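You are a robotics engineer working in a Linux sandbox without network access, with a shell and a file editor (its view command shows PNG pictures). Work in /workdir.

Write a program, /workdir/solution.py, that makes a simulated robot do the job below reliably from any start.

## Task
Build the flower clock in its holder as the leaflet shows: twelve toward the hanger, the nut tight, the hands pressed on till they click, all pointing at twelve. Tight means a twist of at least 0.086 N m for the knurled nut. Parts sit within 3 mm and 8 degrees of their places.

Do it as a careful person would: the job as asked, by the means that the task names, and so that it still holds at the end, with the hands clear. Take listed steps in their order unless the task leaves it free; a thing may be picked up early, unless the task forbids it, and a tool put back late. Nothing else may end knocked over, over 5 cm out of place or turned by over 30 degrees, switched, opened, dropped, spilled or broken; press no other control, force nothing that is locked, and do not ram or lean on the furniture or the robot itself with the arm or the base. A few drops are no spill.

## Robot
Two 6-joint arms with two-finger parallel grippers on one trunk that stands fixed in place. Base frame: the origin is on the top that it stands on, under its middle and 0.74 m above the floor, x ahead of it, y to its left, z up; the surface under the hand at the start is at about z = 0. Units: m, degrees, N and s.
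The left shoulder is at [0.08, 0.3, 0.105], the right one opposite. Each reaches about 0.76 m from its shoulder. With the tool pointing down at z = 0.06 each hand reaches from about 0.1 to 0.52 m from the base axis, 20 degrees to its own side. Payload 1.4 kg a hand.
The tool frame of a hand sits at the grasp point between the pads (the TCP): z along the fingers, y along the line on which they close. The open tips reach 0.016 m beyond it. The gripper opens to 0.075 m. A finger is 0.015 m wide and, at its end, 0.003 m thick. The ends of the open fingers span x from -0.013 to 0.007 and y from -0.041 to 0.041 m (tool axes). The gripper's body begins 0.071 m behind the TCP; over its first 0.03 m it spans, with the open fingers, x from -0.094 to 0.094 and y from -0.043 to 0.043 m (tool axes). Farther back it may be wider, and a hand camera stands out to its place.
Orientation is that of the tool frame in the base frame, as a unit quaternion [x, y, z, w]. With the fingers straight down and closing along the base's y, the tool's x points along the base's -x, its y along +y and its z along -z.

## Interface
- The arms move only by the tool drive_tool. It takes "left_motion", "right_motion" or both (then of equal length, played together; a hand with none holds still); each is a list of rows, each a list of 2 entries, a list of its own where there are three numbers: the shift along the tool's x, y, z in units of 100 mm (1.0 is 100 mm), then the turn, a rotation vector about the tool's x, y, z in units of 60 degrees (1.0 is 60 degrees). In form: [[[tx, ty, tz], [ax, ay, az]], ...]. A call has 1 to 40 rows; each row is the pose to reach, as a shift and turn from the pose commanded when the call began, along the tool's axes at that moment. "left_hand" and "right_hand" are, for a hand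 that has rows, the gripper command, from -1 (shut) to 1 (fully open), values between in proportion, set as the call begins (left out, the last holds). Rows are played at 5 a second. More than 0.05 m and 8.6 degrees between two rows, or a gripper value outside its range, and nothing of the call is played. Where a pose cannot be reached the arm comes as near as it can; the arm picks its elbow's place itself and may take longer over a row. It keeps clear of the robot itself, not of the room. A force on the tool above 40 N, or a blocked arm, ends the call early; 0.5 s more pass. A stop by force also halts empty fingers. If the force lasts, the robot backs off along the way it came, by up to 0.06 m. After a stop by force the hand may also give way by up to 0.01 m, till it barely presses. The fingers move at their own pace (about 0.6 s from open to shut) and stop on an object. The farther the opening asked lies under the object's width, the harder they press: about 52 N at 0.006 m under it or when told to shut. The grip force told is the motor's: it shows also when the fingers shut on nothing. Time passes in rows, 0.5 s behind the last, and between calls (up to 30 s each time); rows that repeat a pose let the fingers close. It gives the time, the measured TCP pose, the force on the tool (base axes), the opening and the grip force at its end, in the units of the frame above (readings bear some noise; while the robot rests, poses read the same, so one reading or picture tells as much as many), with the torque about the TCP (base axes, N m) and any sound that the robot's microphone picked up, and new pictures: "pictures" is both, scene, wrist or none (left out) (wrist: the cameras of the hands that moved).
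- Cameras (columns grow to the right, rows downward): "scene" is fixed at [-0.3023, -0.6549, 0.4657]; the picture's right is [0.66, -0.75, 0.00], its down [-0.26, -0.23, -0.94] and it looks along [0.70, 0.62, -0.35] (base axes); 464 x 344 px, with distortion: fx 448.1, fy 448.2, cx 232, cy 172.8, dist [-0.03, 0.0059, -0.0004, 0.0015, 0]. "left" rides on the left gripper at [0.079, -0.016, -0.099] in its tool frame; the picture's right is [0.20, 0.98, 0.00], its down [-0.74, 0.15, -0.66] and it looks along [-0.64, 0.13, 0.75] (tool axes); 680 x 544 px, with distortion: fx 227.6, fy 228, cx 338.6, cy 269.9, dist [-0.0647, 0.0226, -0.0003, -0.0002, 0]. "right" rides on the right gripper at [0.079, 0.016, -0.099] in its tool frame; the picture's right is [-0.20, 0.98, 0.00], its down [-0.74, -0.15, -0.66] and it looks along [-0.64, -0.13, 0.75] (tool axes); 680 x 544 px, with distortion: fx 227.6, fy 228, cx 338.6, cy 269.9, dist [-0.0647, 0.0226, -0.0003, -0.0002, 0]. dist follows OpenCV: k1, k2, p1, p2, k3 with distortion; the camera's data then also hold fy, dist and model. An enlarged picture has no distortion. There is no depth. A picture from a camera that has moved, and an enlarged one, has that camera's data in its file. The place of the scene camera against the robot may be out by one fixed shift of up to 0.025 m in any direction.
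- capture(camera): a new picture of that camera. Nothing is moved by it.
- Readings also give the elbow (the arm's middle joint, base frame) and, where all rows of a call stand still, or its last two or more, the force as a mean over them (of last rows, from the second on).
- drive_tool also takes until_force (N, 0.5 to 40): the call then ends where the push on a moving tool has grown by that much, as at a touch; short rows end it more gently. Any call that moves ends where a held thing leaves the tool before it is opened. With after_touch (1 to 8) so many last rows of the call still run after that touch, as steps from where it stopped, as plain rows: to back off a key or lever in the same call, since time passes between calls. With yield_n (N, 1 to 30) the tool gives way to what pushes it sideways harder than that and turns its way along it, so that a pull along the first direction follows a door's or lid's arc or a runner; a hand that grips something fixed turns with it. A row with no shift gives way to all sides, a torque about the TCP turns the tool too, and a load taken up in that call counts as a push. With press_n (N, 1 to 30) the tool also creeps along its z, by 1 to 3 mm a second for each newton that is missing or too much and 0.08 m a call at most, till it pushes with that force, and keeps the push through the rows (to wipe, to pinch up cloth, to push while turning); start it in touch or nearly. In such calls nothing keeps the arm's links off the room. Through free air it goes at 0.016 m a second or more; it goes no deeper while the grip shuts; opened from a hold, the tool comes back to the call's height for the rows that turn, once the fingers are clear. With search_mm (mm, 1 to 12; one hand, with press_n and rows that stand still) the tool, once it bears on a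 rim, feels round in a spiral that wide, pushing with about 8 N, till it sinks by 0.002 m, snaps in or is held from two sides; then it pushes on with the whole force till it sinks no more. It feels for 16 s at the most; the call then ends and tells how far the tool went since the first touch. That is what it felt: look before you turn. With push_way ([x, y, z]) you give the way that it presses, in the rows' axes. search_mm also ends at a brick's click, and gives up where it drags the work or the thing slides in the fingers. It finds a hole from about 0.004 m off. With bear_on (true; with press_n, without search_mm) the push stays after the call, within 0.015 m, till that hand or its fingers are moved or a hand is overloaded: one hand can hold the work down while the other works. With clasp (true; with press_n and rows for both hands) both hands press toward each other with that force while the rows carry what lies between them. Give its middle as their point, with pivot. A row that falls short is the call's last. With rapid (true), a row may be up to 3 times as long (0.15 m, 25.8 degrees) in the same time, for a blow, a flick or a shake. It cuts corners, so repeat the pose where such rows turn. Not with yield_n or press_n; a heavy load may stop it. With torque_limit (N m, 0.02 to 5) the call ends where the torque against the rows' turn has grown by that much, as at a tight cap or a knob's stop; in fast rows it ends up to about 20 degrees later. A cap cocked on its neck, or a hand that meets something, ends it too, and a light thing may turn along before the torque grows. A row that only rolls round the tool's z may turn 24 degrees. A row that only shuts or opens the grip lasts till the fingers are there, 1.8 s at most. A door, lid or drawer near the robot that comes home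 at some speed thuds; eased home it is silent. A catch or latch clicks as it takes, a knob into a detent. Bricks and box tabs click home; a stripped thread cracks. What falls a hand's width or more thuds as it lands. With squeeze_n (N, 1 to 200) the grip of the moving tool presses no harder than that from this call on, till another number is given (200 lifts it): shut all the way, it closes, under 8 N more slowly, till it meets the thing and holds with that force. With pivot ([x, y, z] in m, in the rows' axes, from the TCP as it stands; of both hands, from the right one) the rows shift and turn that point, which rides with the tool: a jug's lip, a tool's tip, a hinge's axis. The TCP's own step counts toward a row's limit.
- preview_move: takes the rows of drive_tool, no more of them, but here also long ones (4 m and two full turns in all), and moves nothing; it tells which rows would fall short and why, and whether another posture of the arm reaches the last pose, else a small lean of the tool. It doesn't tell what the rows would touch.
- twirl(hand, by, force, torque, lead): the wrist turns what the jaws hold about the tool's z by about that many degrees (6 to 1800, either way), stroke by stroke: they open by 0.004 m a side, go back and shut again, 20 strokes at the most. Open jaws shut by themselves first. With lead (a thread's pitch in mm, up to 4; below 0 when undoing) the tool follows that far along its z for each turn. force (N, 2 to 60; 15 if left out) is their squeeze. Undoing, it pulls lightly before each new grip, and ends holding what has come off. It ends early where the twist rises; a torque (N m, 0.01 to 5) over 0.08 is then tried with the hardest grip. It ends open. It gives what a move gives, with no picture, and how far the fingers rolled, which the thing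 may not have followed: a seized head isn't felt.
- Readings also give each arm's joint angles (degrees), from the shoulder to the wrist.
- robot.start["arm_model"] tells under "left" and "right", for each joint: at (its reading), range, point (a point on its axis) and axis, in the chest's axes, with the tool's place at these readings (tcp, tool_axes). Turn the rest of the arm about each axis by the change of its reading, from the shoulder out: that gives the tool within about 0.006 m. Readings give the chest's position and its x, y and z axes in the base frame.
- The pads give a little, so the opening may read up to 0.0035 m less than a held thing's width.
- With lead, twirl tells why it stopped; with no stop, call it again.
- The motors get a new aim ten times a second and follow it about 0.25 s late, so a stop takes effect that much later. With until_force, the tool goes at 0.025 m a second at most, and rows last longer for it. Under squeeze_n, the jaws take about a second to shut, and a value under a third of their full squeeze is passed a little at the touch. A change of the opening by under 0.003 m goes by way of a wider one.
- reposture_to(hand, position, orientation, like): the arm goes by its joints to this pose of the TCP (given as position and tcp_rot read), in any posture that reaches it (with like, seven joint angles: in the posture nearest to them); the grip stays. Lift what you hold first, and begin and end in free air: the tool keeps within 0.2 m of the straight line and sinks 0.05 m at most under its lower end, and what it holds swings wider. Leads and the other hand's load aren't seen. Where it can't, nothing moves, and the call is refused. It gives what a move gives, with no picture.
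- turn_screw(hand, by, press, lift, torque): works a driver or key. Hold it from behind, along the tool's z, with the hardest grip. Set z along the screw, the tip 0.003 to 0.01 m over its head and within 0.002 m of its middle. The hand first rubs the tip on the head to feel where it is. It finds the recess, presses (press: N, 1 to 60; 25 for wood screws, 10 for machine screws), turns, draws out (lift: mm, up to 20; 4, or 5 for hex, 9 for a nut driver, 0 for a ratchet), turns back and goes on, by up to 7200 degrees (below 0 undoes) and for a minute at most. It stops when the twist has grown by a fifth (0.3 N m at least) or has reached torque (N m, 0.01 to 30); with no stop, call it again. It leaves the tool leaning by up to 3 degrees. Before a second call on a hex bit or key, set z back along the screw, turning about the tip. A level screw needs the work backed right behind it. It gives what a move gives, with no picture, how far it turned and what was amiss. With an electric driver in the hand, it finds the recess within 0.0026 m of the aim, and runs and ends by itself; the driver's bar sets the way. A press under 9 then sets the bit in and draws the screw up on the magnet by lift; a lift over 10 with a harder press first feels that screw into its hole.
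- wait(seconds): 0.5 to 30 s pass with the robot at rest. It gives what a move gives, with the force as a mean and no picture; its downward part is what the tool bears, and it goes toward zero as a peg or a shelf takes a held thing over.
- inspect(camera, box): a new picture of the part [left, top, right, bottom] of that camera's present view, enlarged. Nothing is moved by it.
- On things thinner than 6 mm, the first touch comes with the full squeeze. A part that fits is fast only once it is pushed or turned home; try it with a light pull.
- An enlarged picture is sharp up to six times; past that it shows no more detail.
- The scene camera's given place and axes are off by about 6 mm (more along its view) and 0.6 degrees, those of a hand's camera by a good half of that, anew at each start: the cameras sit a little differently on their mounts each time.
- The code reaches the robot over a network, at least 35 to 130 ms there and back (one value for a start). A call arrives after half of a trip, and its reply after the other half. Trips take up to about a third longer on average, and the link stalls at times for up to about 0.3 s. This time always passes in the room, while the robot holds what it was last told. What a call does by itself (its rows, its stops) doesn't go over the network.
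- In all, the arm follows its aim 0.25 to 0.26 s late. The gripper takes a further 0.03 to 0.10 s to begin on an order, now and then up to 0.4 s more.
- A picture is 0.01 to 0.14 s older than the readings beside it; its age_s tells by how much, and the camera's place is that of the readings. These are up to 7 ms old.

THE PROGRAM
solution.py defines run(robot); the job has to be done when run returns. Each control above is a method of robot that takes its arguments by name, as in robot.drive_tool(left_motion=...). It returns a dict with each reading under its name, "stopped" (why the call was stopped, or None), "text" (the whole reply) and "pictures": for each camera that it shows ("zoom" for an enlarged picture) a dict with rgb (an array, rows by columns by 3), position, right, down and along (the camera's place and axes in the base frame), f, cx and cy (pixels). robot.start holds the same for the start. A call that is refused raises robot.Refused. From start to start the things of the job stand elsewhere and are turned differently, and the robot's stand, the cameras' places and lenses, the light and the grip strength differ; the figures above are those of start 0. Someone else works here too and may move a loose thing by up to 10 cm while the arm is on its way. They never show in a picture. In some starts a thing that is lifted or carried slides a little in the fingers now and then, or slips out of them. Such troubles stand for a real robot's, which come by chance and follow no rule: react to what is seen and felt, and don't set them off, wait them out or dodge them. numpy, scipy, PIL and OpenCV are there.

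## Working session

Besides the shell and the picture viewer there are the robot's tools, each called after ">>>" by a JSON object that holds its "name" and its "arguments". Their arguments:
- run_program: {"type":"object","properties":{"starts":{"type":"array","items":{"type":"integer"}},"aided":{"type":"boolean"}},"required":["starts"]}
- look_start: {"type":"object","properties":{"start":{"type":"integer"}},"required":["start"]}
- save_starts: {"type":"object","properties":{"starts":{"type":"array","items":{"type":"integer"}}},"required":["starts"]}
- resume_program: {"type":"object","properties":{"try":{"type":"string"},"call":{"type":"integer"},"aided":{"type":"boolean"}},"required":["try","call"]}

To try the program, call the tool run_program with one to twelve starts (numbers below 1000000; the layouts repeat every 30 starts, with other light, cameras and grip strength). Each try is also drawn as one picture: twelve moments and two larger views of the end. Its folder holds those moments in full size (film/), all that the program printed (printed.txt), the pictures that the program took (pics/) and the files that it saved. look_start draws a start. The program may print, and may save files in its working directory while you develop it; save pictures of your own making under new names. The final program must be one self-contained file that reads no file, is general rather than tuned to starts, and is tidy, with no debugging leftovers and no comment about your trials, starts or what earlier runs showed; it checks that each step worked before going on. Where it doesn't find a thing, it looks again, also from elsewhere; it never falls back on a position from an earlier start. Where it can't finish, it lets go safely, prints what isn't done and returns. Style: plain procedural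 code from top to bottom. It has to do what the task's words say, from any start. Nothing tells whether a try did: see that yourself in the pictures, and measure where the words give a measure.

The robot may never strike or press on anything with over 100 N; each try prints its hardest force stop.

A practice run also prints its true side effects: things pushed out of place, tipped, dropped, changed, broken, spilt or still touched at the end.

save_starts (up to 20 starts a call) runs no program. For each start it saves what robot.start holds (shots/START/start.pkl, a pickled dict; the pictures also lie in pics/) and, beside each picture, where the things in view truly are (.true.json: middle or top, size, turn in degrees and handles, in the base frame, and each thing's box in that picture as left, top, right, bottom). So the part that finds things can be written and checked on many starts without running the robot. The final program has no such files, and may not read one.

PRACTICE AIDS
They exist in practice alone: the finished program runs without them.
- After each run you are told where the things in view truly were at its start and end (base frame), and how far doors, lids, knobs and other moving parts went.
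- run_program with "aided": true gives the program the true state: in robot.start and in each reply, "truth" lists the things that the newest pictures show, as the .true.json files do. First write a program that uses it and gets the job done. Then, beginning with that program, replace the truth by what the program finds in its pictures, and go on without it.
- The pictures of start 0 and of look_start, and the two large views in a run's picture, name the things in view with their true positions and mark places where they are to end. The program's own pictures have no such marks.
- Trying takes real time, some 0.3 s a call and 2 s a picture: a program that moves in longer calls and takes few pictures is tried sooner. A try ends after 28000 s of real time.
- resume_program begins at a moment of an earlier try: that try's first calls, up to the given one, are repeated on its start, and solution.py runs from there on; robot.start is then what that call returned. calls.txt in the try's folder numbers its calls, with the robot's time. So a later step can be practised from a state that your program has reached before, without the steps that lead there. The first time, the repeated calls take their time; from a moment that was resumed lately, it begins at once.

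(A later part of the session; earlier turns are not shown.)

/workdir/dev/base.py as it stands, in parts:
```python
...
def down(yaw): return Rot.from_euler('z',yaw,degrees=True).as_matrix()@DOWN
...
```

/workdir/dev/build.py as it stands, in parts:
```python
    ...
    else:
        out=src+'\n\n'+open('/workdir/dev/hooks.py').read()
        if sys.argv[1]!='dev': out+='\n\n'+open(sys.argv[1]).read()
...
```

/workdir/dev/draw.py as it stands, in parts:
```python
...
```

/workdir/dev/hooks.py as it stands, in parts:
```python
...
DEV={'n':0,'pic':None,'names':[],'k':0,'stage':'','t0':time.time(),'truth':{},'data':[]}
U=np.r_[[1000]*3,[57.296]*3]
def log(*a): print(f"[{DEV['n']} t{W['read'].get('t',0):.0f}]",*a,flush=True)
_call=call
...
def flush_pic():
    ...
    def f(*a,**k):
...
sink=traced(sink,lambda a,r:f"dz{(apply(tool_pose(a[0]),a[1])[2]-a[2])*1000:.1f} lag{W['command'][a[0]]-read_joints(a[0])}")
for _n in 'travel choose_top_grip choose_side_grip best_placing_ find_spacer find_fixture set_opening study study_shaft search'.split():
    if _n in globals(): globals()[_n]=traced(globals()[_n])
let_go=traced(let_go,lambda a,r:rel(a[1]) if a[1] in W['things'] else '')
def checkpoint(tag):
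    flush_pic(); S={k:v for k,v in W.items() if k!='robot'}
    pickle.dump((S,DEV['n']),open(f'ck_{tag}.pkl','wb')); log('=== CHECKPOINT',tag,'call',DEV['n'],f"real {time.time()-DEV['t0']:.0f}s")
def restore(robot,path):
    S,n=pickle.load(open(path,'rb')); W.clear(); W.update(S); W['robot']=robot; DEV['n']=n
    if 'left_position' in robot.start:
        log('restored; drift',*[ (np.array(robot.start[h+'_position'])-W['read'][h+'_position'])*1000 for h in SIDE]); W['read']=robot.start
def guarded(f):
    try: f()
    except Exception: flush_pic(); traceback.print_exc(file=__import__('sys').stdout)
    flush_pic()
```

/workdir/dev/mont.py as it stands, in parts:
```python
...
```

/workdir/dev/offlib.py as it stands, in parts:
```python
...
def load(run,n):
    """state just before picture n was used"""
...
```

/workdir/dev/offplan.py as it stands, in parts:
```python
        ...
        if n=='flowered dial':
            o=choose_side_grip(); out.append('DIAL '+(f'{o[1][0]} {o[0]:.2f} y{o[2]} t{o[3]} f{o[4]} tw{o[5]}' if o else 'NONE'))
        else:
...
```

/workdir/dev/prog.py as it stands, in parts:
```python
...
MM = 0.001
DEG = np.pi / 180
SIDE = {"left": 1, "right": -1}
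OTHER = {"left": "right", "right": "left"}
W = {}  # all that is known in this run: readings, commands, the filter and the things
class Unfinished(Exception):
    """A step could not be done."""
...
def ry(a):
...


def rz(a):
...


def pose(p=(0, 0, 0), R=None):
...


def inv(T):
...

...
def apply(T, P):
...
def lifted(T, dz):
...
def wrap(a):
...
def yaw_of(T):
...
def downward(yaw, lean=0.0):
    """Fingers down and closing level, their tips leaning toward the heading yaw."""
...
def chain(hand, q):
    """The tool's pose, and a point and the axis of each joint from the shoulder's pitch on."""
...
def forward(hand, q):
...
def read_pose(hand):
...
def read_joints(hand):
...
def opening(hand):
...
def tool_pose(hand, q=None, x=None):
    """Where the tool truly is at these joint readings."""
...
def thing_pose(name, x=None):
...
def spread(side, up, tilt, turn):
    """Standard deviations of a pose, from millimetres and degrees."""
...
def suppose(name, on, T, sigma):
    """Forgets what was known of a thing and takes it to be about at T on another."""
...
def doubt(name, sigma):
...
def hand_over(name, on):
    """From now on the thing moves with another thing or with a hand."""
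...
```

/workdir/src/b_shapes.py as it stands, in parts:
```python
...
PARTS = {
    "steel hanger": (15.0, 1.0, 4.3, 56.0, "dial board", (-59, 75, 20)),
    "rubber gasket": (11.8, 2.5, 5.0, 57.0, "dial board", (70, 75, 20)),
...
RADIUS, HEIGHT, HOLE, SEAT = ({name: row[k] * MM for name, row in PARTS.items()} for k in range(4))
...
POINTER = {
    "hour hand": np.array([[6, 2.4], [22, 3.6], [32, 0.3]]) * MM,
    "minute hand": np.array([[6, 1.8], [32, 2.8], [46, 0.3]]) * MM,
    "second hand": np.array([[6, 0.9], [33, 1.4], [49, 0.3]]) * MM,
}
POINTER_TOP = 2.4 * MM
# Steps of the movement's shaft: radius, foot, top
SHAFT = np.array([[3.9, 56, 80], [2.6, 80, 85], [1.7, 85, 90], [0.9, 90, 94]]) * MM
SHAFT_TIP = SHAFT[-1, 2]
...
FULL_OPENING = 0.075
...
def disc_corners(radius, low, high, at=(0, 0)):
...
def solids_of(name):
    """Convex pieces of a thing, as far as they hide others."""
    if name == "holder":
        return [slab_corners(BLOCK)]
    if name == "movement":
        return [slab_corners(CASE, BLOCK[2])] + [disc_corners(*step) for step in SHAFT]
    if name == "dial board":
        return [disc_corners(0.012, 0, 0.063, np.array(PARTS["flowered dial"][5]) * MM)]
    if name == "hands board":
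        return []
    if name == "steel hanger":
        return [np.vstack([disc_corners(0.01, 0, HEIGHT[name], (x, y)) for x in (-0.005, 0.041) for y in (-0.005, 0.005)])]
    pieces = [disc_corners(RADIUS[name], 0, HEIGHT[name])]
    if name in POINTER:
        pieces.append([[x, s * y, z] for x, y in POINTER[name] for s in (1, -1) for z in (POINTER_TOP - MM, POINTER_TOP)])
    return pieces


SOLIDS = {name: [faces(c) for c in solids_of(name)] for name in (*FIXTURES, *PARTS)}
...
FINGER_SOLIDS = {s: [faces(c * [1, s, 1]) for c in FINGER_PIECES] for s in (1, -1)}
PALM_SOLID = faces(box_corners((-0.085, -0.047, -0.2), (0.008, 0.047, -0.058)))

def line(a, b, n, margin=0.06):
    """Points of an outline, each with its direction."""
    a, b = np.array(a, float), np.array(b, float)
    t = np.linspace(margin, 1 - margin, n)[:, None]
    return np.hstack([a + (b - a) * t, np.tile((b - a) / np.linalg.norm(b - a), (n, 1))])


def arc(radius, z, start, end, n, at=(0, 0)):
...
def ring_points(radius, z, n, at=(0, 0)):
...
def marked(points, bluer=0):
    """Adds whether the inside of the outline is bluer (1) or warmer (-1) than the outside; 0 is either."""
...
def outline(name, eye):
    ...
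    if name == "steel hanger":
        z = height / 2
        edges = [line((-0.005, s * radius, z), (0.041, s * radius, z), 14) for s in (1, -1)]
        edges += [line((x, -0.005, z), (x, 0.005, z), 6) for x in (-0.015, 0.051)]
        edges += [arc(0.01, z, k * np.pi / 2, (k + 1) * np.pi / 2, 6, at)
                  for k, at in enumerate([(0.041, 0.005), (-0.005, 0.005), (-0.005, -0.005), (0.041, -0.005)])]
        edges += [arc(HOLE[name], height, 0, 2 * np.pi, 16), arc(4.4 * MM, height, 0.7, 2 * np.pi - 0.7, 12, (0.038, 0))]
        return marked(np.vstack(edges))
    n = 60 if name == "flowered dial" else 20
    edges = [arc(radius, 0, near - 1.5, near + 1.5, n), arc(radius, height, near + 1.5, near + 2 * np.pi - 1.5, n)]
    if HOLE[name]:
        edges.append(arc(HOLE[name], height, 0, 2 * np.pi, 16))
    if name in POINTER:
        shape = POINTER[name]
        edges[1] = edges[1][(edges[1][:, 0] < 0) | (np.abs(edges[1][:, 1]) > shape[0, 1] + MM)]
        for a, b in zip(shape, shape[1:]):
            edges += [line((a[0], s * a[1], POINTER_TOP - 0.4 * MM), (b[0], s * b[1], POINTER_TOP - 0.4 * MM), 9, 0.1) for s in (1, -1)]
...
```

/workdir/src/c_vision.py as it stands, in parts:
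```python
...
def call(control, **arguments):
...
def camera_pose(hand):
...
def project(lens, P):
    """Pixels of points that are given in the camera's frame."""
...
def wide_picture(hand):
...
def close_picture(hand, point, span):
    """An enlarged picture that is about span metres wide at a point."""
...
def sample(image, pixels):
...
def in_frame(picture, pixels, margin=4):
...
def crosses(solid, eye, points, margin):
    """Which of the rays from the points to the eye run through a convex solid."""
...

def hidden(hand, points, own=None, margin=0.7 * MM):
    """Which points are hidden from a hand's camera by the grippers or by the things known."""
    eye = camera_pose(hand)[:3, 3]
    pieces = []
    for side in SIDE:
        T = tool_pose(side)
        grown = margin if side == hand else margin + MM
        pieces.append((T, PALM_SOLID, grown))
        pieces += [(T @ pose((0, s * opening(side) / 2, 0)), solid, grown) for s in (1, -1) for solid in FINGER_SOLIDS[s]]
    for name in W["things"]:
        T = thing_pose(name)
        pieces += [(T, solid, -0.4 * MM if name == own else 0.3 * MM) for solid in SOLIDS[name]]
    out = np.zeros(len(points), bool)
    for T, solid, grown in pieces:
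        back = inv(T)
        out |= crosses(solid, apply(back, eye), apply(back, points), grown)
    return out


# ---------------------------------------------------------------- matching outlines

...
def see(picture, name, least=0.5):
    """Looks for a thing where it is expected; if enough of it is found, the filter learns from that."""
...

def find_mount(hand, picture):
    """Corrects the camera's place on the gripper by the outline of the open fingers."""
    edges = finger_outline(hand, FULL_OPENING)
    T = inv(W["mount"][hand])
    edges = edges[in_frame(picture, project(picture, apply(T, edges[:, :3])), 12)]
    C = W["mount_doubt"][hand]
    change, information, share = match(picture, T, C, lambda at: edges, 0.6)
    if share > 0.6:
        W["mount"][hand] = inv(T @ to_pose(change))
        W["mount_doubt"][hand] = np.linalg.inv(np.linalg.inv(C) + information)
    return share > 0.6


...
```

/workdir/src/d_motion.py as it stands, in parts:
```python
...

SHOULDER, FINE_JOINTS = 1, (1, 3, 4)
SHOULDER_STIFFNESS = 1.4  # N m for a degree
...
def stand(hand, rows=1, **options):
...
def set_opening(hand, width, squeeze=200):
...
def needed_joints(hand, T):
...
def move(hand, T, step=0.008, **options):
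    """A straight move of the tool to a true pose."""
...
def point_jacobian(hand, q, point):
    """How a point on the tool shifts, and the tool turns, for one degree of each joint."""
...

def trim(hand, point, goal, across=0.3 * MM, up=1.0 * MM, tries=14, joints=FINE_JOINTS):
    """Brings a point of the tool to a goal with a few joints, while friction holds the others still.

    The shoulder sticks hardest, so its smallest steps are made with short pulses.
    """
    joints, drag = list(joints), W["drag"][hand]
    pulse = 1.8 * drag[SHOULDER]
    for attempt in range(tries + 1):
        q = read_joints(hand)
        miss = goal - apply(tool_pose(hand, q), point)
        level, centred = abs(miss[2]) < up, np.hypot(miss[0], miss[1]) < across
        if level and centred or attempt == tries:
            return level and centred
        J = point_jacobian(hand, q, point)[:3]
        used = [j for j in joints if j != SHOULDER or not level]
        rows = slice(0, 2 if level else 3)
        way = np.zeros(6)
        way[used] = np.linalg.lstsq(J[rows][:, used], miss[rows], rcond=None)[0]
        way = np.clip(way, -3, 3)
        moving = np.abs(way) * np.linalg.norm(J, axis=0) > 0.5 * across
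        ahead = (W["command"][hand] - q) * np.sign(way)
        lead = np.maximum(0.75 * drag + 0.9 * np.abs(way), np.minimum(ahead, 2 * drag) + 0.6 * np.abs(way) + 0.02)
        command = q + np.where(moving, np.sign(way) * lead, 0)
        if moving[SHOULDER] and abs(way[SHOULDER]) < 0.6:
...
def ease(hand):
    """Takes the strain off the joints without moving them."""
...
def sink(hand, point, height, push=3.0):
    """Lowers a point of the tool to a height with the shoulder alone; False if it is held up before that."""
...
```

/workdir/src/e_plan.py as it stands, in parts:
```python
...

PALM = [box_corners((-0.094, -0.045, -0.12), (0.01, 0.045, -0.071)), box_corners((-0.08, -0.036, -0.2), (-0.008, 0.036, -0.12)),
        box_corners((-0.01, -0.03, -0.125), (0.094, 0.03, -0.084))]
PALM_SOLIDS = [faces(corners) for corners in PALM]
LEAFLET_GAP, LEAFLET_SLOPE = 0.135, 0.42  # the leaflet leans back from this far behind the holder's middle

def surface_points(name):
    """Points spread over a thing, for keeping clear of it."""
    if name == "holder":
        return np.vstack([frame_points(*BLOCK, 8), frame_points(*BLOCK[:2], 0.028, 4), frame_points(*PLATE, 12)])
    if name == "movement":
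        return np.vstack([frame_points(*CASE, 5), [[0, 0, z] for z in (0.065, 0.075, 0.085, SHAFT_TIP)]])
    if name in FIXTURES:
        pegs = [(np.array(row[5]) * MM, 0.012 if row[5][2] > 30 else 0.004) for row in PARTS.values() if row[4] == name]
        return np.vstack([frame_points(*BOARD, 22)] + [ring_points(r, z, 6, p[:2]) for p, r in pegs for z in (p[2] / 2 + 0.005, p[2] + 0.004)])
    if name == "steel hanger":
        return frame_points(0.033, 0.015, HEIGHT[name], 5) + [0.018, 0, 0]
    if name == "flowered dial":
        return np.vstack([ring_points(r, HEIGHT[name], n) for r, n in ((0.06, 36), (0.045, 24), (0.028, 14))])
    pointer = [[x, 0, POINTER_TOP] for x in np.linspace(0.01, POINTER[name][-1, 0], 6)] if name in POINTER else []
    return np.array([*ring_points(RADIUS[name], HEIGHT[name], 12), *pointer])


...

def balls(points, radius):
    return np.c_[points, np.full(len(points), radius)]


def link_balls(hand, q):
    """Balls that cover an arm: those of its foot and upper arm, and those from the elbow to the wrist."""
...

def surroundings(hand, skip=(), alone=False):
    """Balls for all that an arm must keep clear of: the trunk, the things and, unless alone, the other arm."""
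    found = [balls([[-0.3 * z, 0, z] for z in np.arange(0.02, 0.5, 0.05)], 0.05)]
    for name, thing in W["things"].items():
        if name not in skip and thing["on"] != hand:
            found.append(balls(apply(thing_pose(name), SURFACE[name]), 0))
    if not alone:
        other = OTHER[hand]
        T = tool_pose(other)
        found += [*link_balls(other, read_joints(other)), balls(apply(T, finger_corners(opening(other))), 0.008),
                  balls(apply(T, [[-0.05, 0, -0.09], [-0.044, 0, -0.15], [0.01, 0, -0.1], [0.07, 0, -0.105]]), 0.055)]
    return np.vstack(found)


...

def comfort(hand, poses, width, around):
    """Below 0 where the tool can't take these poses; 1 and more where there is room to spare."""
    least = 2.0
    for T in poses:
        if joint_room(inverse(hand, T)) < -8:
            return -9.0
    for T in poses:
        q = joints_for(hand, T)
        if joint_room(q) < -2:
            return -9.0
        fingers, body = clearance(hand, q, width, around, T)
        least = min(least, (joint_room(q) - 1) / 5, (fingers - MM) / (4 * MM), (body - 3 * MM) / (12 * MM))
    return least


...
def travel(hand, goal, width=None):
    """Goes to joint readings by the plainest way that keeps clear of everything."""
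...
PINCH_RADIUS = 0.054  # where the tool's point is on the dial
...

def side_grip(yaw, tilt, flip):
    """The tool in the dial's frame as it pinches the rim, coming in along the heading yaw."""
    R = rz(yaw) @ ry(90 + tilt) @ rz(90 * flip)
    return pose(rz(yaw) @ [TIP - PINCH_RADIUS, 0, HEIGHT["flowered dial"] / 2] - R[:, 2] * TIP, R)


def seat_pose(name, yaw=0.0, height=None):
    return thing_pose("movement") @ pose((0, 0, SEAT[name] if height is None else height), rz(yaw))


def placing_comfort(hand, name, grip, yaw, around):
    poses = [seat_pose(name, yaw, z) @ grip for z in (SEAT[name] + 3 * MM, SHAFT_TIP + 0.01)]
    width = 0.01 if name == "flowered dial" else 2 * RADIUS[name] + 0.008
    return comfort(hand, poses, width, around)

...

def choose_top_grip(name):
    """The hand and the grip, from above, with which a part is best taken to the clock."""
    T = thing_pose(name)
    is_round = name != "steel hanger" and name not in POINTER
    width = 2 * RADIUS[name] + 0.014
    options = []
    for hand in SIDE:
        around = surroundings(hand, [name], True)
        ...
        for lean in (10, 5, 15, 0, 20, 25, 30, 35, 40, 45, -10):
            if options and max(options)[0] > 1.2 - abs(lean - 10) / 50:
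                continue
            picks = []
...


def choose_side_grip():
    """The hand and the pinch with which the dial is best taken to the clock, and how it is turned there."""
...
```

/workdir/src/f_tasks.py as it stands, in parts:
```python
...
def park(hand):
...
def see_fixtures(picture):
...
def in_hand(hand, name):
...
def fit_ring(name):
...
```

View /workdir/tmp/m.png

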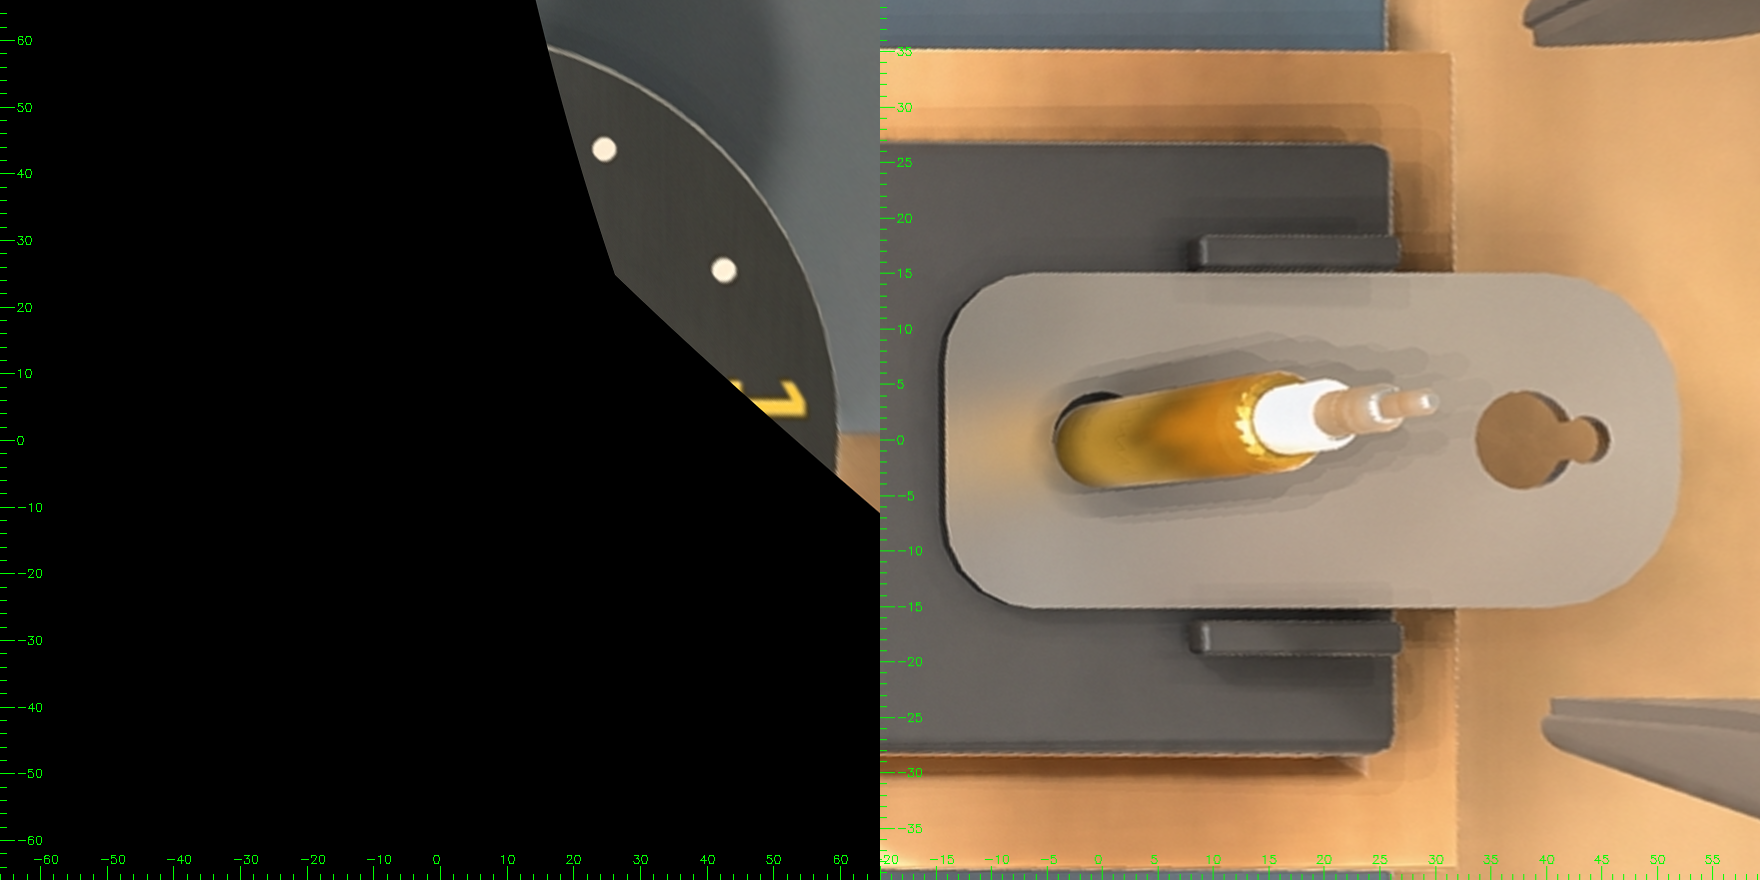

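```bash
cd /workdir; head -3 runs/009_start0/calls.txt | cut -c1-200; tail -2 runs/009_start0/calls.txt | cut -c1-200; python3 - <<'E'
def sub(p,a,b,n=1):
    s=open(p).read(); assert a in s,(p,a); open(p,'w').write(s.replace(a,b) if n==0 else s.replace(a,b,n))
p='src/b_shapes.py'
s=open(p).read()
i=s.index('    if name == "steel hanger":\n        z = height / 2'); j=s.index('    n = 60 if name')
s=s[:i]+'''    if name == "steel hanger":
        z = height / 2
        edges = [line((-0.006, s * radius, z), (0.04, s * radius, z), 14) for s in (1, -1)]
        edges += [line((-0.014, -0.007, z), (-0.014, 0.007, z), 6), line((0.052, -0.003, z), (0.052, 0.003, z), 3)]
        edges += [arc(r, z, k * np.pi / 2, (k + 1) * np.pi / 2, 6, (x, y)) for k, (x, y, r) in enumerate(HANGER_CORNERS)]
        edges += [arc(HOLE[name], height, 0, 2 * np.pi, 16), arc(HOLE[name], height, 0.7, 2 * np.pi - 0.7, 12, (0.038, 0))]
        return marked(np.vstack(edges))
'''+s[j:]
s=s.replace('''        return [np.vstack([disc_corners(0.01, 0, HEIGHT[name], (x, y)) for x in (-0.005, 0.041) for y in (-0.005, 0.005)])]''','''        return [np.vstack([disc_corners(r, 0, HEIGHT[name], (x, y)) for x, y, r in HANGER_CORNERS])]''')
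s=s.replace('''# Steps of the''','''HANGER_CORNERS = np.array([[40, 3, 12], [-6, 7, 8], [-6, -7, 8], [40, -3, 12]]) * MM  # x, y, radius
DIAL_DOTS = np.array([rz(30 * hour)[:2, 0] * 0.05 for hour in range(12) if hour % 3])
# Steps of the''')
s=s.replace('''    if name in POINTER:
        shape = POINTER[name]
''','''    if name == "flowered dial":
        edges += [arc(1.8 * MM, height, 0, 2 * np.pi, 6, dot) for dot in DIAL_DOTS]
    if name in POINTER:
        shape = POINTER[name]
''')
s=s.replace('"steel hanger": (15.0, 1.0, 4.3,','"steel hanger": (15.0, 1.0, 4.4,')
open(p,'w').write(s)
sub('src/e_plan.py','+ [0.018, 0, 0]','+ [0.019, 0, 0]')

p='src/c_vision.py'
s=open(p).read()
i=s.index('def hidden('); j=s.index('# ---------------------------------------------------------------- matching outlines')
s=s[:i]+'''def hidden(hand, points, own=None, eye=None):
    """Which points are hidden from a hand's camera by the arms or by the things known.

    With eye, the camera is taken to be there, clear of its own gripper.
    """
    sides = list(SIDE) if eye is None else [OTHER[hand]]
    eye = camera_pose(hand)[:3, 3] if eye is None else eye
    pieces = []
    for side in sides:
        T, grown = tool_pose(side), 0.7 * MM if side == hand else 2 * MM
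        pieces += [(T, solid, grown) for solid in ([PALM_SOLID] if side == hand else PALM_SOLIDS)]
        pieces += [(T @ pose((0, s * opening(side) / 2, 0)), solid, grown) for s in (1, -1) for solid in FINGER_SOLIDS[s]]
    for name in W["things"]:
        T = thing_pose(name)
        pieces += [(T, solid, -0.4 * MM if name == own else 0.3 * MM) for solid in SOLIDS[name]]
    out = np.zeros(len(points), bool)
    for T, solid, grown in pieces:
        back = inv(T)
        out |= crosses(solid, apply(back, eye), apply(back, points), grown)
    rays = points - eye
    for ball in np.vstack(link_balls(OTHER[hand], read_joints(OTHER[hand]))):
        nearest = rays * np.clip(rays @ (ball[:3] - eye) / (rays * rays).sum(1), 0, 1)[:, None]
        out |= np.linalg.norm(eye + nearest - ball[:3], axis=1) < ball[3]
    return out


'''+s[j:]
s=s.replace('''def find_mount(''','''def find_twelve(picture):
    """Turns the dial, as it is known, to where its yellow twelve shows; tells whether that was found."""
    name = "flowered dial"
    T, angles = thing_pose(name), np.arange(360)
    points = apply(T, np.stack([ring_points(r, HEIGHT[name], 360) for r in np.linspace(0.046, 0.054, 7)]))
    pixels = project(picture, apply(inv(camera_pose(picture["hand"])), points))
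    shown = in_frame(picture, pixels) & ~hidden(picture["hand"], points.reshape(-1, 3), name).reshape(7, -1)
    colours = sample(picture["image"], pixels)
    yellow = (np.clip(colours[..., :2].min(-1) - 1.25 * colours[..., 2] - 15, 0, None) * shown).mean(0)
    window = np.abs(wrap(angles[:, None] - angles)) <= 11
    peak = (window @ yellow).argmax()
    if (window @ yellow)[peak] < 25 or shown.mean(0)[window[peak]].min() < 0.8:
        return False
    turn = peak + 0.5 + np.average(wrap(angles - peak), weights=yellow * window[peak])
    if abs(wrap(turn)) > 2:
        hand_over(name, W["things"][name]["on"])
        W["things"][name]["origin"] = W["things"][name]["origin"] @ pose(R=rz(turn))
        doubt(name, spread(0.5, 0, 0.5, 1.5))
    return True


def find_mount(''')
open(p,'w').write(s)

# move arm covering helpers ahead of vision
p='src/e_plan.py'; s=open(p).read()
i=s.index('PALM = ['); j=s.index('LEAFLET_GAP'); palm=s[i:j]; s=s[:i]+s[j:]
i=s.index('def balls('); j=s.index('def surroundings('); blk=s[i:j]; s=s[:i]+s[j:]
i=s.index('def side_grip('); j=s.index('def seat_pose(')
s=s[:i]+'''def side_grip(yaw, tilt, flip):
    """The tool in the dial's frame as it pinches the rim, coming in along the heading yaw.

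    Where the tool is tilted, the pinch lifts the near side of the dial about the far edge of its stand.
    """
    R = rz(yaw) @ ry(90 + tilt) @ rz(90 * flip)
    return pose([0, 0, HEIGHT["flowered dial"] / 2 + 0.012 * np.tan(tilt * DEG)] - R[:, 2] * PINCH_RADIUS, R)


def pinch_opening(tilt):
    return 0.02 + 0.144 * np.tan(tilt * DEG)


'''+s[j:]
i=s.index('def choose_side_grip(')
s=s[:i]+'''def side_grips(hand, flip, ends, width, around):
    """For each heading, the worth and the tilt of the best pinch with which the tool can take its poses."""
    best = {}
    for yaw in range(-180, 180, 6):
        for tilt in (0, 2, 4, 6, 9, 12):
            room = comfort(hand, ends(side_grip(yaw, tilt, flip)), width(tilt), around)
            if room > 0:
                best[yaw] = max(best.get(yaw, (-9, 0)), (min(room, 1.0) - tilt / 25, tilt))
    return best


def dial_placings(hand, flip):
    name = "flowered dial"
    low, high = seat_pose(name), seat_pose(name, 0, SHAFT_TIP + 0.015)
    return side_grips(hand, flip, lambda grip: [low @ grip, low @ grip @ pose((0, 0, -0.03)), high @ grip],
                      lambda tilt: 0.01, surroundings(hand, [name, "dial spacer"], True))


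def choose_side_grip():
    """The hand and the pinches with which the dial is best taken and put, twelve ahead if that can be."""
    T = thing_pose("flowered dial")
    options = []
    for hand in SIDE:
        for flip in (1, -1):
            picks = side_grips(hand, flip, lambda grip: [T @ grip, T @ grip @ pose((0, 0, -0.04)), lifted(T @ grip, 0.02)],
                               pinch_opening, surroundings(hand, ["flowered dial"], True))
            for b, (put, put_tilt) in dial_placings(hand, flip).items():
                options += [(min(pick, put) + (pick + put) / 10 - 0.25 * (a != b) - abs(wrap(b - a)) / 500,
                             hand, flip, (a, tilt), (b, put_tilt)) for a, (pick, tilt) in picks.items()]
    return max(options, default=None)


def go_and_watch(hand, point):
    """Takes a hand to where its camera has a good view of a place, past the other arm."""
    around = surroundings(hand)
    wanted = point + np.vstack([ring_points(0.055, 0.003, 12), [[0, 0, 0.003]] * 4])
    options = []
    for heading in range(-180, 180, 15):
        for steep in (48, 60, 72):
            for distance in (0.18, 0.22, 0.27):
                eye, R = point - distance * (rz(heading) @ ry(steep))[:, 0], downward(heading, 76 - steep)
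                T = pose(eye - R @ W["mount"][hand][:3, 3], R)
                room = comfort(hand, [T], FULL_OPENING, around, 0.015)
                if room > 0:
                    options.append((min(room, 1) - 3 * hidden(hand, wanted, eye=eye).mean() - 4 * distance + steep / 200, T))
    if not options:
        raise Unfinished(f"the {hand} hand has no place to look from")
    travel(hand, needed_joints(hand, max(options, key=lambda o: o[0])[1]), FULL_OPENING)
'''
s=s.replace('def comfort(hand, poses, width, around):','def comfort(hand, poses, width, around, margin=0.0):')
s=s.replace('(fingers - MM) / (4 * MM), (body - 3 * MM) / (12 * MM))','(fingers - margin - MM) / (4 * MM), (body - margin - 3 * MM) / (12 * MM))')
s=s.replace('def choose_top_grip(name):','def choose_top_grip(name, liked=10):').replace("abs(lean - 10) / 50","abs(lean - liked) / 50")
open(p,'w').write(s)
p='src/b_shapes.py'; s=open(p).read()
s=s.replace('\n\ndef line(',palm+'\n\n'+blk+'def line(',1); open(p,'w').write(s)

p='src/d_motion.py'
sub(p,'''def trim(hand, point, goal, across=0.3 * MM, up=1.0 * MM, tries=14, joints=FINE_JOINTS):''','''def fine_joints(hand, point):
    """The three joints that place a point best: the shoulder and the wrist while the tool points down."""
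    if tool_pose(hand)[2, 2] < -0.5:
        return [SHOULDER, 3, 4]
    J = point_jacobian(hand, read_joints(hand), point)[:3]
    return max(([0, 2, 3], [0, 2, 4], [0, 3, 4], [2, 3, 4]), key=lambda joints: np.linalg.svd(J[:, joints])[1][-1])


def trim(hand, point, goal, across=0.3 * MM, up=1.0 * MM, tries=14):''')
sub(p,'joints, drag = list(joints), W["drag"][hand]','joints, drag = fine_joints(hand, point), W["drag"][hand]')
sub(p,'rows = slice(0, 2 if level else 3)','rows = slice(0, len(used))')
sub(p,'SHOULDER, FINE_JOINTS = 1, (1, 3, 4)','SHOULDER = 1')
E
cat >> src/f_tasks.py <<'E'


# ---------------------------------------------------------------- the dial

DIAL = "flowered dial"


def study_dial(hand):
    see_fixtures(wide_picture(hand))
    picture = close_picture(hand, thing_pose(DIAL)[:3, 3], 0.19)
    see(picture, "holder")
    return find_twelve(picture) & see(picture, DIAL)


def pinch_dial(hand, flip, yaw, tilt):
    grip = side_grip(yaw, tilt, flip)
    park(OTHER[hand])
    travel(hand, needed_joints(hand, thing_pose(DIAL) @ grip @ pose((0, 0, -0.04))), pinch_opening(tilt))
    see_fixtures(wide_picture(hand))
    move(hand, thing_pose(DIAL) @ grip)
    see_fixtures(wide_picture(hand))
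    trim(hand, inv(grip)[:3, 3], thing_pose(DIAL)[:3, 3], 3 * MM, 1.5 * MM)
    ease(hand)
    set_opening(hand, 0, 6)
    set_opening(hand, 0, 40)
    wide_picture(hand)
    T = inv(tool_pose(hand)) @ thing_pose(DIAL)
    up = np.array([0, np.sign(T[1, 2]), 0])
    R = cv2.Rodrigues(np.cross(T[:3, 2], up))[0] @ T[:3, :3]
    suppose(DIAL, hand, pose(T[:3, 3] * [1, 0, 1] - up * HEIGHT[DIAL] / 2, R), spread(2, 1.5, 2.5, 1.5))
    move(hand, lifted(tool_pose(hand), 0.025), 0.012)
    wide_picture(hand)


def lay_dial(hand, flip, yaw, tilt):
    helper = OTHER[hand]

    def aim(height):
        R = thing_pose("movement")[:3, :3] @ side_grip(yaw, tilt, flip)[:3, :3]
        return pose(seat_pose(DIAL, 0, height)[:3, 3] - R @ in_hand(hand, DIAL)[:3, 3], R)

    def look():
        see_fixtures(wide_picture(hand))
        see(close_picture(hand, seat_pose(DIAL, 0, 0.075)[:3, 3], 0.1), "movement")
        return study_dial(helper)

    travel(hand, needed_joints(hand, aim(SHAFT_TIP + 0.018)))
    go_and_watch(helper, thing_pose(DIAL)[:3, 3])
    look()
    trim(hand, in_hand(hand, DIAL)[:3, 3], seat_pose(DIAL, 0, SHAFT_TIP + 0.008)[:3, 3], 0.8 * MM, 4 * MM)
    look()
    trim(hand, in_hand(hand, DIAL)[:3, 3], seat_pose(DIAL, 0, SHAFT_TIP + 0.008)[:3, 3], 0.8 * MM, 4 * MM)
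    sink(hand, in_hand(hand, DIAL)[:3, 3], seat_pose(DIAL, 0, 0.088)[2, 3], 1.5)
    look()
    move(hand, aim(SEAT[DIAL] + 0.004), 0.008)
    look()
    ease(hand)
    turn = yaw_of(inv(thing_pose("movement")) @ thing_pose(DIAL))
    set_opening(hand, 0.01, 6)
    suppose(DIAL, "movement", pose((0, 0, SEAT[DIAL]), rz(turn)), spread(0.5, 0.7, 1.0, 2))
    back = tool_pose(hand)[:3, 2] * [-1, -1, 0]
    move(hand, pose(0.04 * back / np.linalg.norm(back)) @ tool_pose(hand))
    return study_dial(helper)


def fit_dial():
    _, hand, flip, taking, putting = choose_side_grip()
    pinch_dial(hand, flip, *taking)
    return lay_dial(hand, flip, *putting)
E
python3 - <<'E'
p='/workdir/dev/hooks.py'; s=open(p).read()
s=s.replace("""def log(*a): print(f"[{DEV['n']} t{W['read'].get('t',0):.0f}]",*a,flush=True)""","""LOG=open('log.txt','a')
def log(*a): print(f"[{DEV['n']} t{W['read'].get('t',0):.0f}]",*a,flush=True,file=LOG)""")
s=s.replace("find_spacer find_fixture","find_spacer find_twelve study_dial go_and_watch find_fixture")
i=s.index('def checkpoint(')
s=s[:i]+'''def checkpoint(tag):
    import json
    flush_pic(); call('wait',seconds=0.5); S={k:v for k,v in W.items() if k!='robot'}
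    pickle.dump((S,DEV['n']),open(f'ck_{tag}.pkl','wb')); log('=== CHECKPOINT',tag,'call',DEV['n'],f"real {time.time()-DEV['t0']:.0f}s")
    json.dump([W['read']['t'],list(map(float,W['read']['left_position'])),list(map(float,W['read']['right_position']))],open(f'ck_{tag}.json','w'))
    print(f"{tag}@{DEV['n']}",end=' ')
def restore(robot,path=None):
    import json,glob
    if path is None:
        r=robot.start; d=lambda v:abs(v[0]-r['t'])*0.001+np.abs(np.array(v[1])-r['left_position']).max()+np.abs(np.array(v[2])-r['right_position']).max()
        path=min(glob.glob('/workdir/runs/*/ck_*.json'),key=lambda f:d(json.load(open(f))))[:-4]+'pkl'
    S,n=pickle.load(open(path,'rb')); W.clear(); W.update(S); W['robot']=robot; DEV['n']=n
    if 'left_position' in robot.start:
        log('restored',path,'drift',*[ (np.array(robot.start[h+'_position'])-W['read'][h+'_position'])*1000 for h in SIDE]); W['read']=robot.start
    return os.path.basename(path)[3:-4]
def guarded(f):
    try: f()
    except Exception as e: flush_pic(); traceback.print_exc(file=LOG); print('EXC',repr(e))
    flush_pic(); LOG.flush()
'''
open(p,'w').write(s)
E
cat > dev/s1.py <<'E'
def run(robot):
    def job():
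        restore(robot,'/workdir/runs/009_start0/ck_spac.pkl'); DEV['keep']=True
        checkpoint('spac')
        fit_dial(); checkpoint('dial')
        fit_ring('brass washer'); checkpoint('wash')
    guarded(job)
E
python3 dev/build.py dev/s1.py; sed -i "s/f'{o\[1\]\[0\]} {o\[0\]:.2f} y{o\[2\]} t{o\[3\]} f{o\[4\]} tw{o\[5\]}'/f'{o[1][0]} {o[0]:.2f} {o[2:]}'/" dev/offplan.py;  (python3 dev/offplan.py $(seq 0 9) > tmp/a.txt & python3 dev/offplan.py $(seq 10 19) > tmp/b.txt; wait); cat tmp/a.txt tmp/b.txt | cut -d'|' -f4,9
```

```text
1 1.1 s reposture_to
2 3.2 s drive_tool
3 3.4 s capture
204 228.4 s capture
205 229.6 s inspect
built 1579 lines
 DIAL r 1.10 (-1, (6, 2), (6, 2)) | sec r1.2/10 16s
 DIAL r 0.80 (1, (102, 2), (102, 9)) | sec r1.2/10 21s
 DIAL r 1.10 (1, (96, 2), (96, 2)) | sec r1.0/15 21s
 DIAL r 1.10 (1, (96, 2), (96, 2)) | sec r0.8/20 21s
 DIAL r 1.10 (-1, (6, 2), (6, 2)) | sec r1.2/10 16s
 DIAL r 0.93 (1, (96, 2), (96, 6)) | sec l0.6/30 11s
 DIAL r 0.80 (1, (66, 2), (66, 9)) | sec r1.1/10 15s
 DIAL r 1.10 (-1, (6, 2), (6, 2)) | sec r1.2/10 13s
 DIAL r 0.38 (1, (48, 9), (66, 9)) | sec r1.1/10 17s
 DIAL r 1.10 (1, (30, 2), (30, 2)) | sec r0.4/45 16s
 DIAL r 0.78 (1, (24, 6), (24, 9)) | sec r0.1/5 17s
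 DIAL r 1.11 (-1, (12, 2), (12, 0)) | sec r0.9/20 19s
 DIAL r 0.79 (1, (72, 4), (72, 9)) | sec r1.1/10 18s
 DIAL r 0.80 (1, (78, 2), (78, 9)) | sec r1.1/10 21s
 DIAL r 0.93 (1, (90, 2), (90, 6)) | sec r0.9/20 17s
 DIAL r 0.92 (1, (78, 6), (78, 4)) | sec r1.2/10 16s
 DIAL r 0.80 (-1, (0, 2), (0, 9)) | sec r0.9/15 12s
 DIAL r 1.10 (1, (6, 2), (6, 2)) | sec r0.9/20 16s
 DIAL r 1.11 (-1, (12, 2), (12, 0)) | sec r0.9/20 15s
 DIAL r 0.92 (1, (90, 4), (90, 6)) | sec r1.1/10 17s
```

>>> {"name": "resume_program", "arguments": {"try": "009_start0", "call": 205, "aided": true}}

```text
start 0: the program ran to its end; ended at 267 s after 23 calls; force stops 0; side effects: clock board a is still touched; picture: runs/010_start0/film.png
truly, at the start (base frame, m): steel hanger middle [0.291, 0.374, 0.021], turned -76.0 degrees; rubber gasket middle [0.399, 0.4, 0.021], turned -76.0 degrees; dial spacer middle [0.381, -0.286, 0.012], turned -74.0 degrees; flowered dial middle [0.326, 0.254, 0.064], turned -76.0 degrees; brass washer middle [0.304, -0.25, 0.021], turned -82.0 degrees; knurled nut middle [0.244, -0.258, 0.024], turned -82.0 degrees; hour hand middle [0.28, -0.309, 0.023], turned -82.0 degrees; minute hand middle [0.295, -0.368, 0.023], turned -82.0 degrees; second hand middle [0.305, -0.427, 0.023], turned -82.0 degrees; dial board middle [0.348, 0.311, 0.034], turned -76.0 degrees; hands board middle [0.315, -0.335, 0.012], turned -82.0 degrees; clock movement middle [0.355, -0.01, 0.067], turned -90.0 degrees; clock leaflet middle [0.604, -0.068, 0.133], turned -87.0 degrees; clock holder middle [0.355, -0.01, 0.024], turned -90.0 degrees; cork block middle [0.615, 0.61, 0.018], turned -102.0 degrees; cd spindle middle [0.625, -0.63, 0.043], turned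 90.0 degrees
truly, at the end (base frame, m): steel hanger middle [0.374, -0.01, 0.057], turned -89.0 degrees; rubber gasket middle [0.355, -0.01, 0.058], turned -141.0 degrees; dial spacer middle [0.355, -0.01, 0.064], turned -33.0 degrees; flowered dial middle [0.311, 0.307, 0.009], turned -110.0 degrees; brass washer middle [0.304, -0.25, 0.021], turned -82.0 degrees; knurled nut middle [0.244, -0.258, 0.024], turned -82.0 degrees; hour hand middle [0.28, -0.309, 0.023], turned -82.0 degrees; minute hand middle [0.295, -0.368, 0.023], turned -82.0 degrees; second hand middle [0.305, -0.427, 0.023], turned -82.0 degrees; dial board middle [0.389, 0.324, 0.034], turned -70.0 degrees; clock holder middle [0.355, -0.01, 0.024], turned -90.0 degrees; clock movement middle [0.355, -0.01, 0.067], turned -90.0 degrees; cork block middle [0.615, 0.61, 0.018], turned -102.0 degrees; clock leaflet middle [0.604, -0.068, 0.133], turned -87.0 degrees
spac@206 EXC Unfinished("the right arm can't reach where it has to go")
```

```bash
cd /workdir; cut -c1-220 runs/010_start0/log.txt; ls runs/010_start0
```

```text
[205 t228] restored /workdir/runs/009_start0/ck_spac.pkl drift [-0.4  0.3 -0.4] [-1.   1.   0.2]
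[206 t229] === CHECKPOINT spac call 206 real 310s
[206 t229] choose_side_grip (0 calls) -> (1.104, 'right', -1, (6, 2), (6, 2))  
[207 t245] CALL drive_tool None ["right hand out of reach, approached as far as the arm can: row 22 (row 22: the arm would meet the robot's body; short by 0.007 m and 1.0 degrees)"]
[207 t245] travel right (1 calls) ->   
[209 t248]   pic 208 r x1.0 dB-0.47/8 dial-0.14/0
[209 t248] move right (1 calls) ->  miss[32.99 10.91  3.21] rot[-4.54 -1.74  2.71] 
[220 t257] CALL drive_tool None ['right hand out of reach, approached as far as the arm can: row 1 (row 1: the arm is stretched; short by 0.009 m and 1.0 degrees)']
[224 t260]   pic 210 r x1.0 dB-0.38/4 dial-0.09/0
[224 t260] trim right (14 calls) -> False miss[ 65.28  65.46 -62.53] 
[226 t265] set_opening right (1 calls) ->   
[227 t267] set_opening right (1 calls) ->   
Traceback (most recent call last):
  File "solution.py", line 1655, in guarded
    try: f()
         ~^^
  File "solution.py", line 1664, in job
    fit_dial(); checkpoint('dial')
    ~~~~~~~~^^
  File "solution.py", line 1563, in fit_dial
    pinch_dial(hand, flip, *taking)
    ~~~~~~~~~~^^^^^^^^^^^^^^^^^^^^^
  File "solution.py", line 1526, in pinch_dial
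    move(hand, lifted(tool_pose(hand), 0.025), 0.012)
    ~~~~^^^^^^^^^^^^^^^^^^^^^^^^^^^^^^^^^^^^^^^^^^^^^
  File "solution.py", line 1629, in f
    n0=DEV['n']; r=fn(*a,**k); flush_pic()
                   ~~^^^^^^^^
  File "solution.py", line 986, in move
    return glide(hand, [q for q in corners if joint_room(q) > 0] + [needed_joints(hand, T)], step, **options)
                                                                    ~~~~~~~~~~~~~^^^^^^^^^
  File "solution.py", line 976, in needed_joints
    raise Unfinished(f"the {hand} arm can't reach where it has to go")
<run_path>.Unfinished: the right arm can't reach where it has to go
calls.txt
ck_spac.json
ck_spac.pkl
film
film.png
log.txt
p0208.pkl
p0210.pkl
p0228.pkl
pics
printed.txt
solution.py
v0208.jpg
v0210.jpg
```

View /workdir/runs/010_start0/film.png

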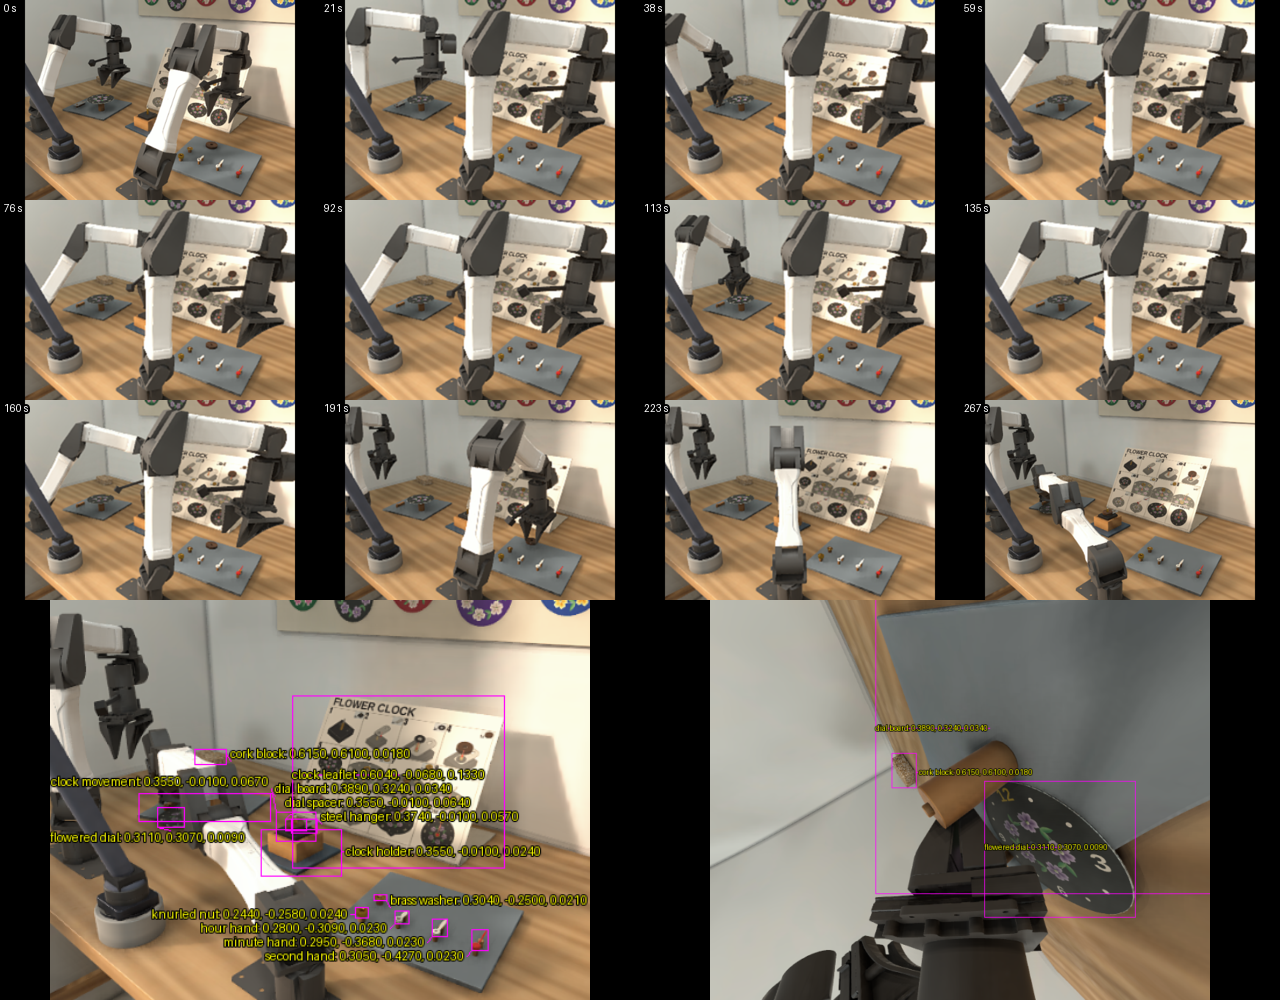

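```bash
cd /workdir; cat > tmp/t.py <<'E'
exec(open('/workdir/dev/offlib.py').read())
p=load('010_start0',208); h='right'
print('told',W['read'][h+'_joint angles'],read_joints(h),'cmd at ck',W['command'][h])
grip=side_grip(6,2,-1)
g=needed_joints(h,thing_pose(DIAL)@grip@pose((0,0,-0.04))); print('goal',g,'grip',needed_joints(h,thing_pose(DIAL)@grip))
print(forward(h,g)[:3,3]*1000,read_pose(h)[:3,3]*1000, [np.round(p*1000) for p,_ in chain(h,g)[1]])
p=load('010_start0',210);print('told',W['read'][h+'_joint angles'],read_joints(h))
E
python3 tmp/t.py; tail -22 runs/010_start0/calls.txt | cut -c1-200 | head -8; rm -f tmp/m.png; python3 dev/mont.py 2 runs/010_start0/v0208.jpg runs/010_start0/v0210.jpg
```

```text
told [86.3, 54.0, 0.0, 83.9, -36.1, 152.3, -71.1] [ 86.33  54.03  83.84 -36.06 152.3  -71.04] cmd at ck [45.89 31.79 64.29 71.74 90.82  7.21]
goal [ 90.82  57.6   85.45 -50.44 160.25 -81.77] grip [ 86.68  60.59  79.89 -49.18 156.14 -83.12]
[223.65 229.34  76.34] [261.6 239.8  81.2] [array([  60., -280.,  105.]), array([ 57., -57., 246.]), array([ 54., 138.,  87.]), array([ 53., 212.,  83.]), array([ 53., 212.,  83.])]
told [82.9, 58.8, 0.0, 75.9, -35.6, 149.8, -73.6] [ 82.95  58.8   75.86 -35.52 149.91 -73.61]
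207 245.3 s drive_tool
208 245.4 s capture
209 247.6 s drive_tool
210 247.7 s capture
211 249.2 s drive_tool
212 250.0 s drive_tool
213 251.0 s drive_tool
214 252.0 s drive_tool
```

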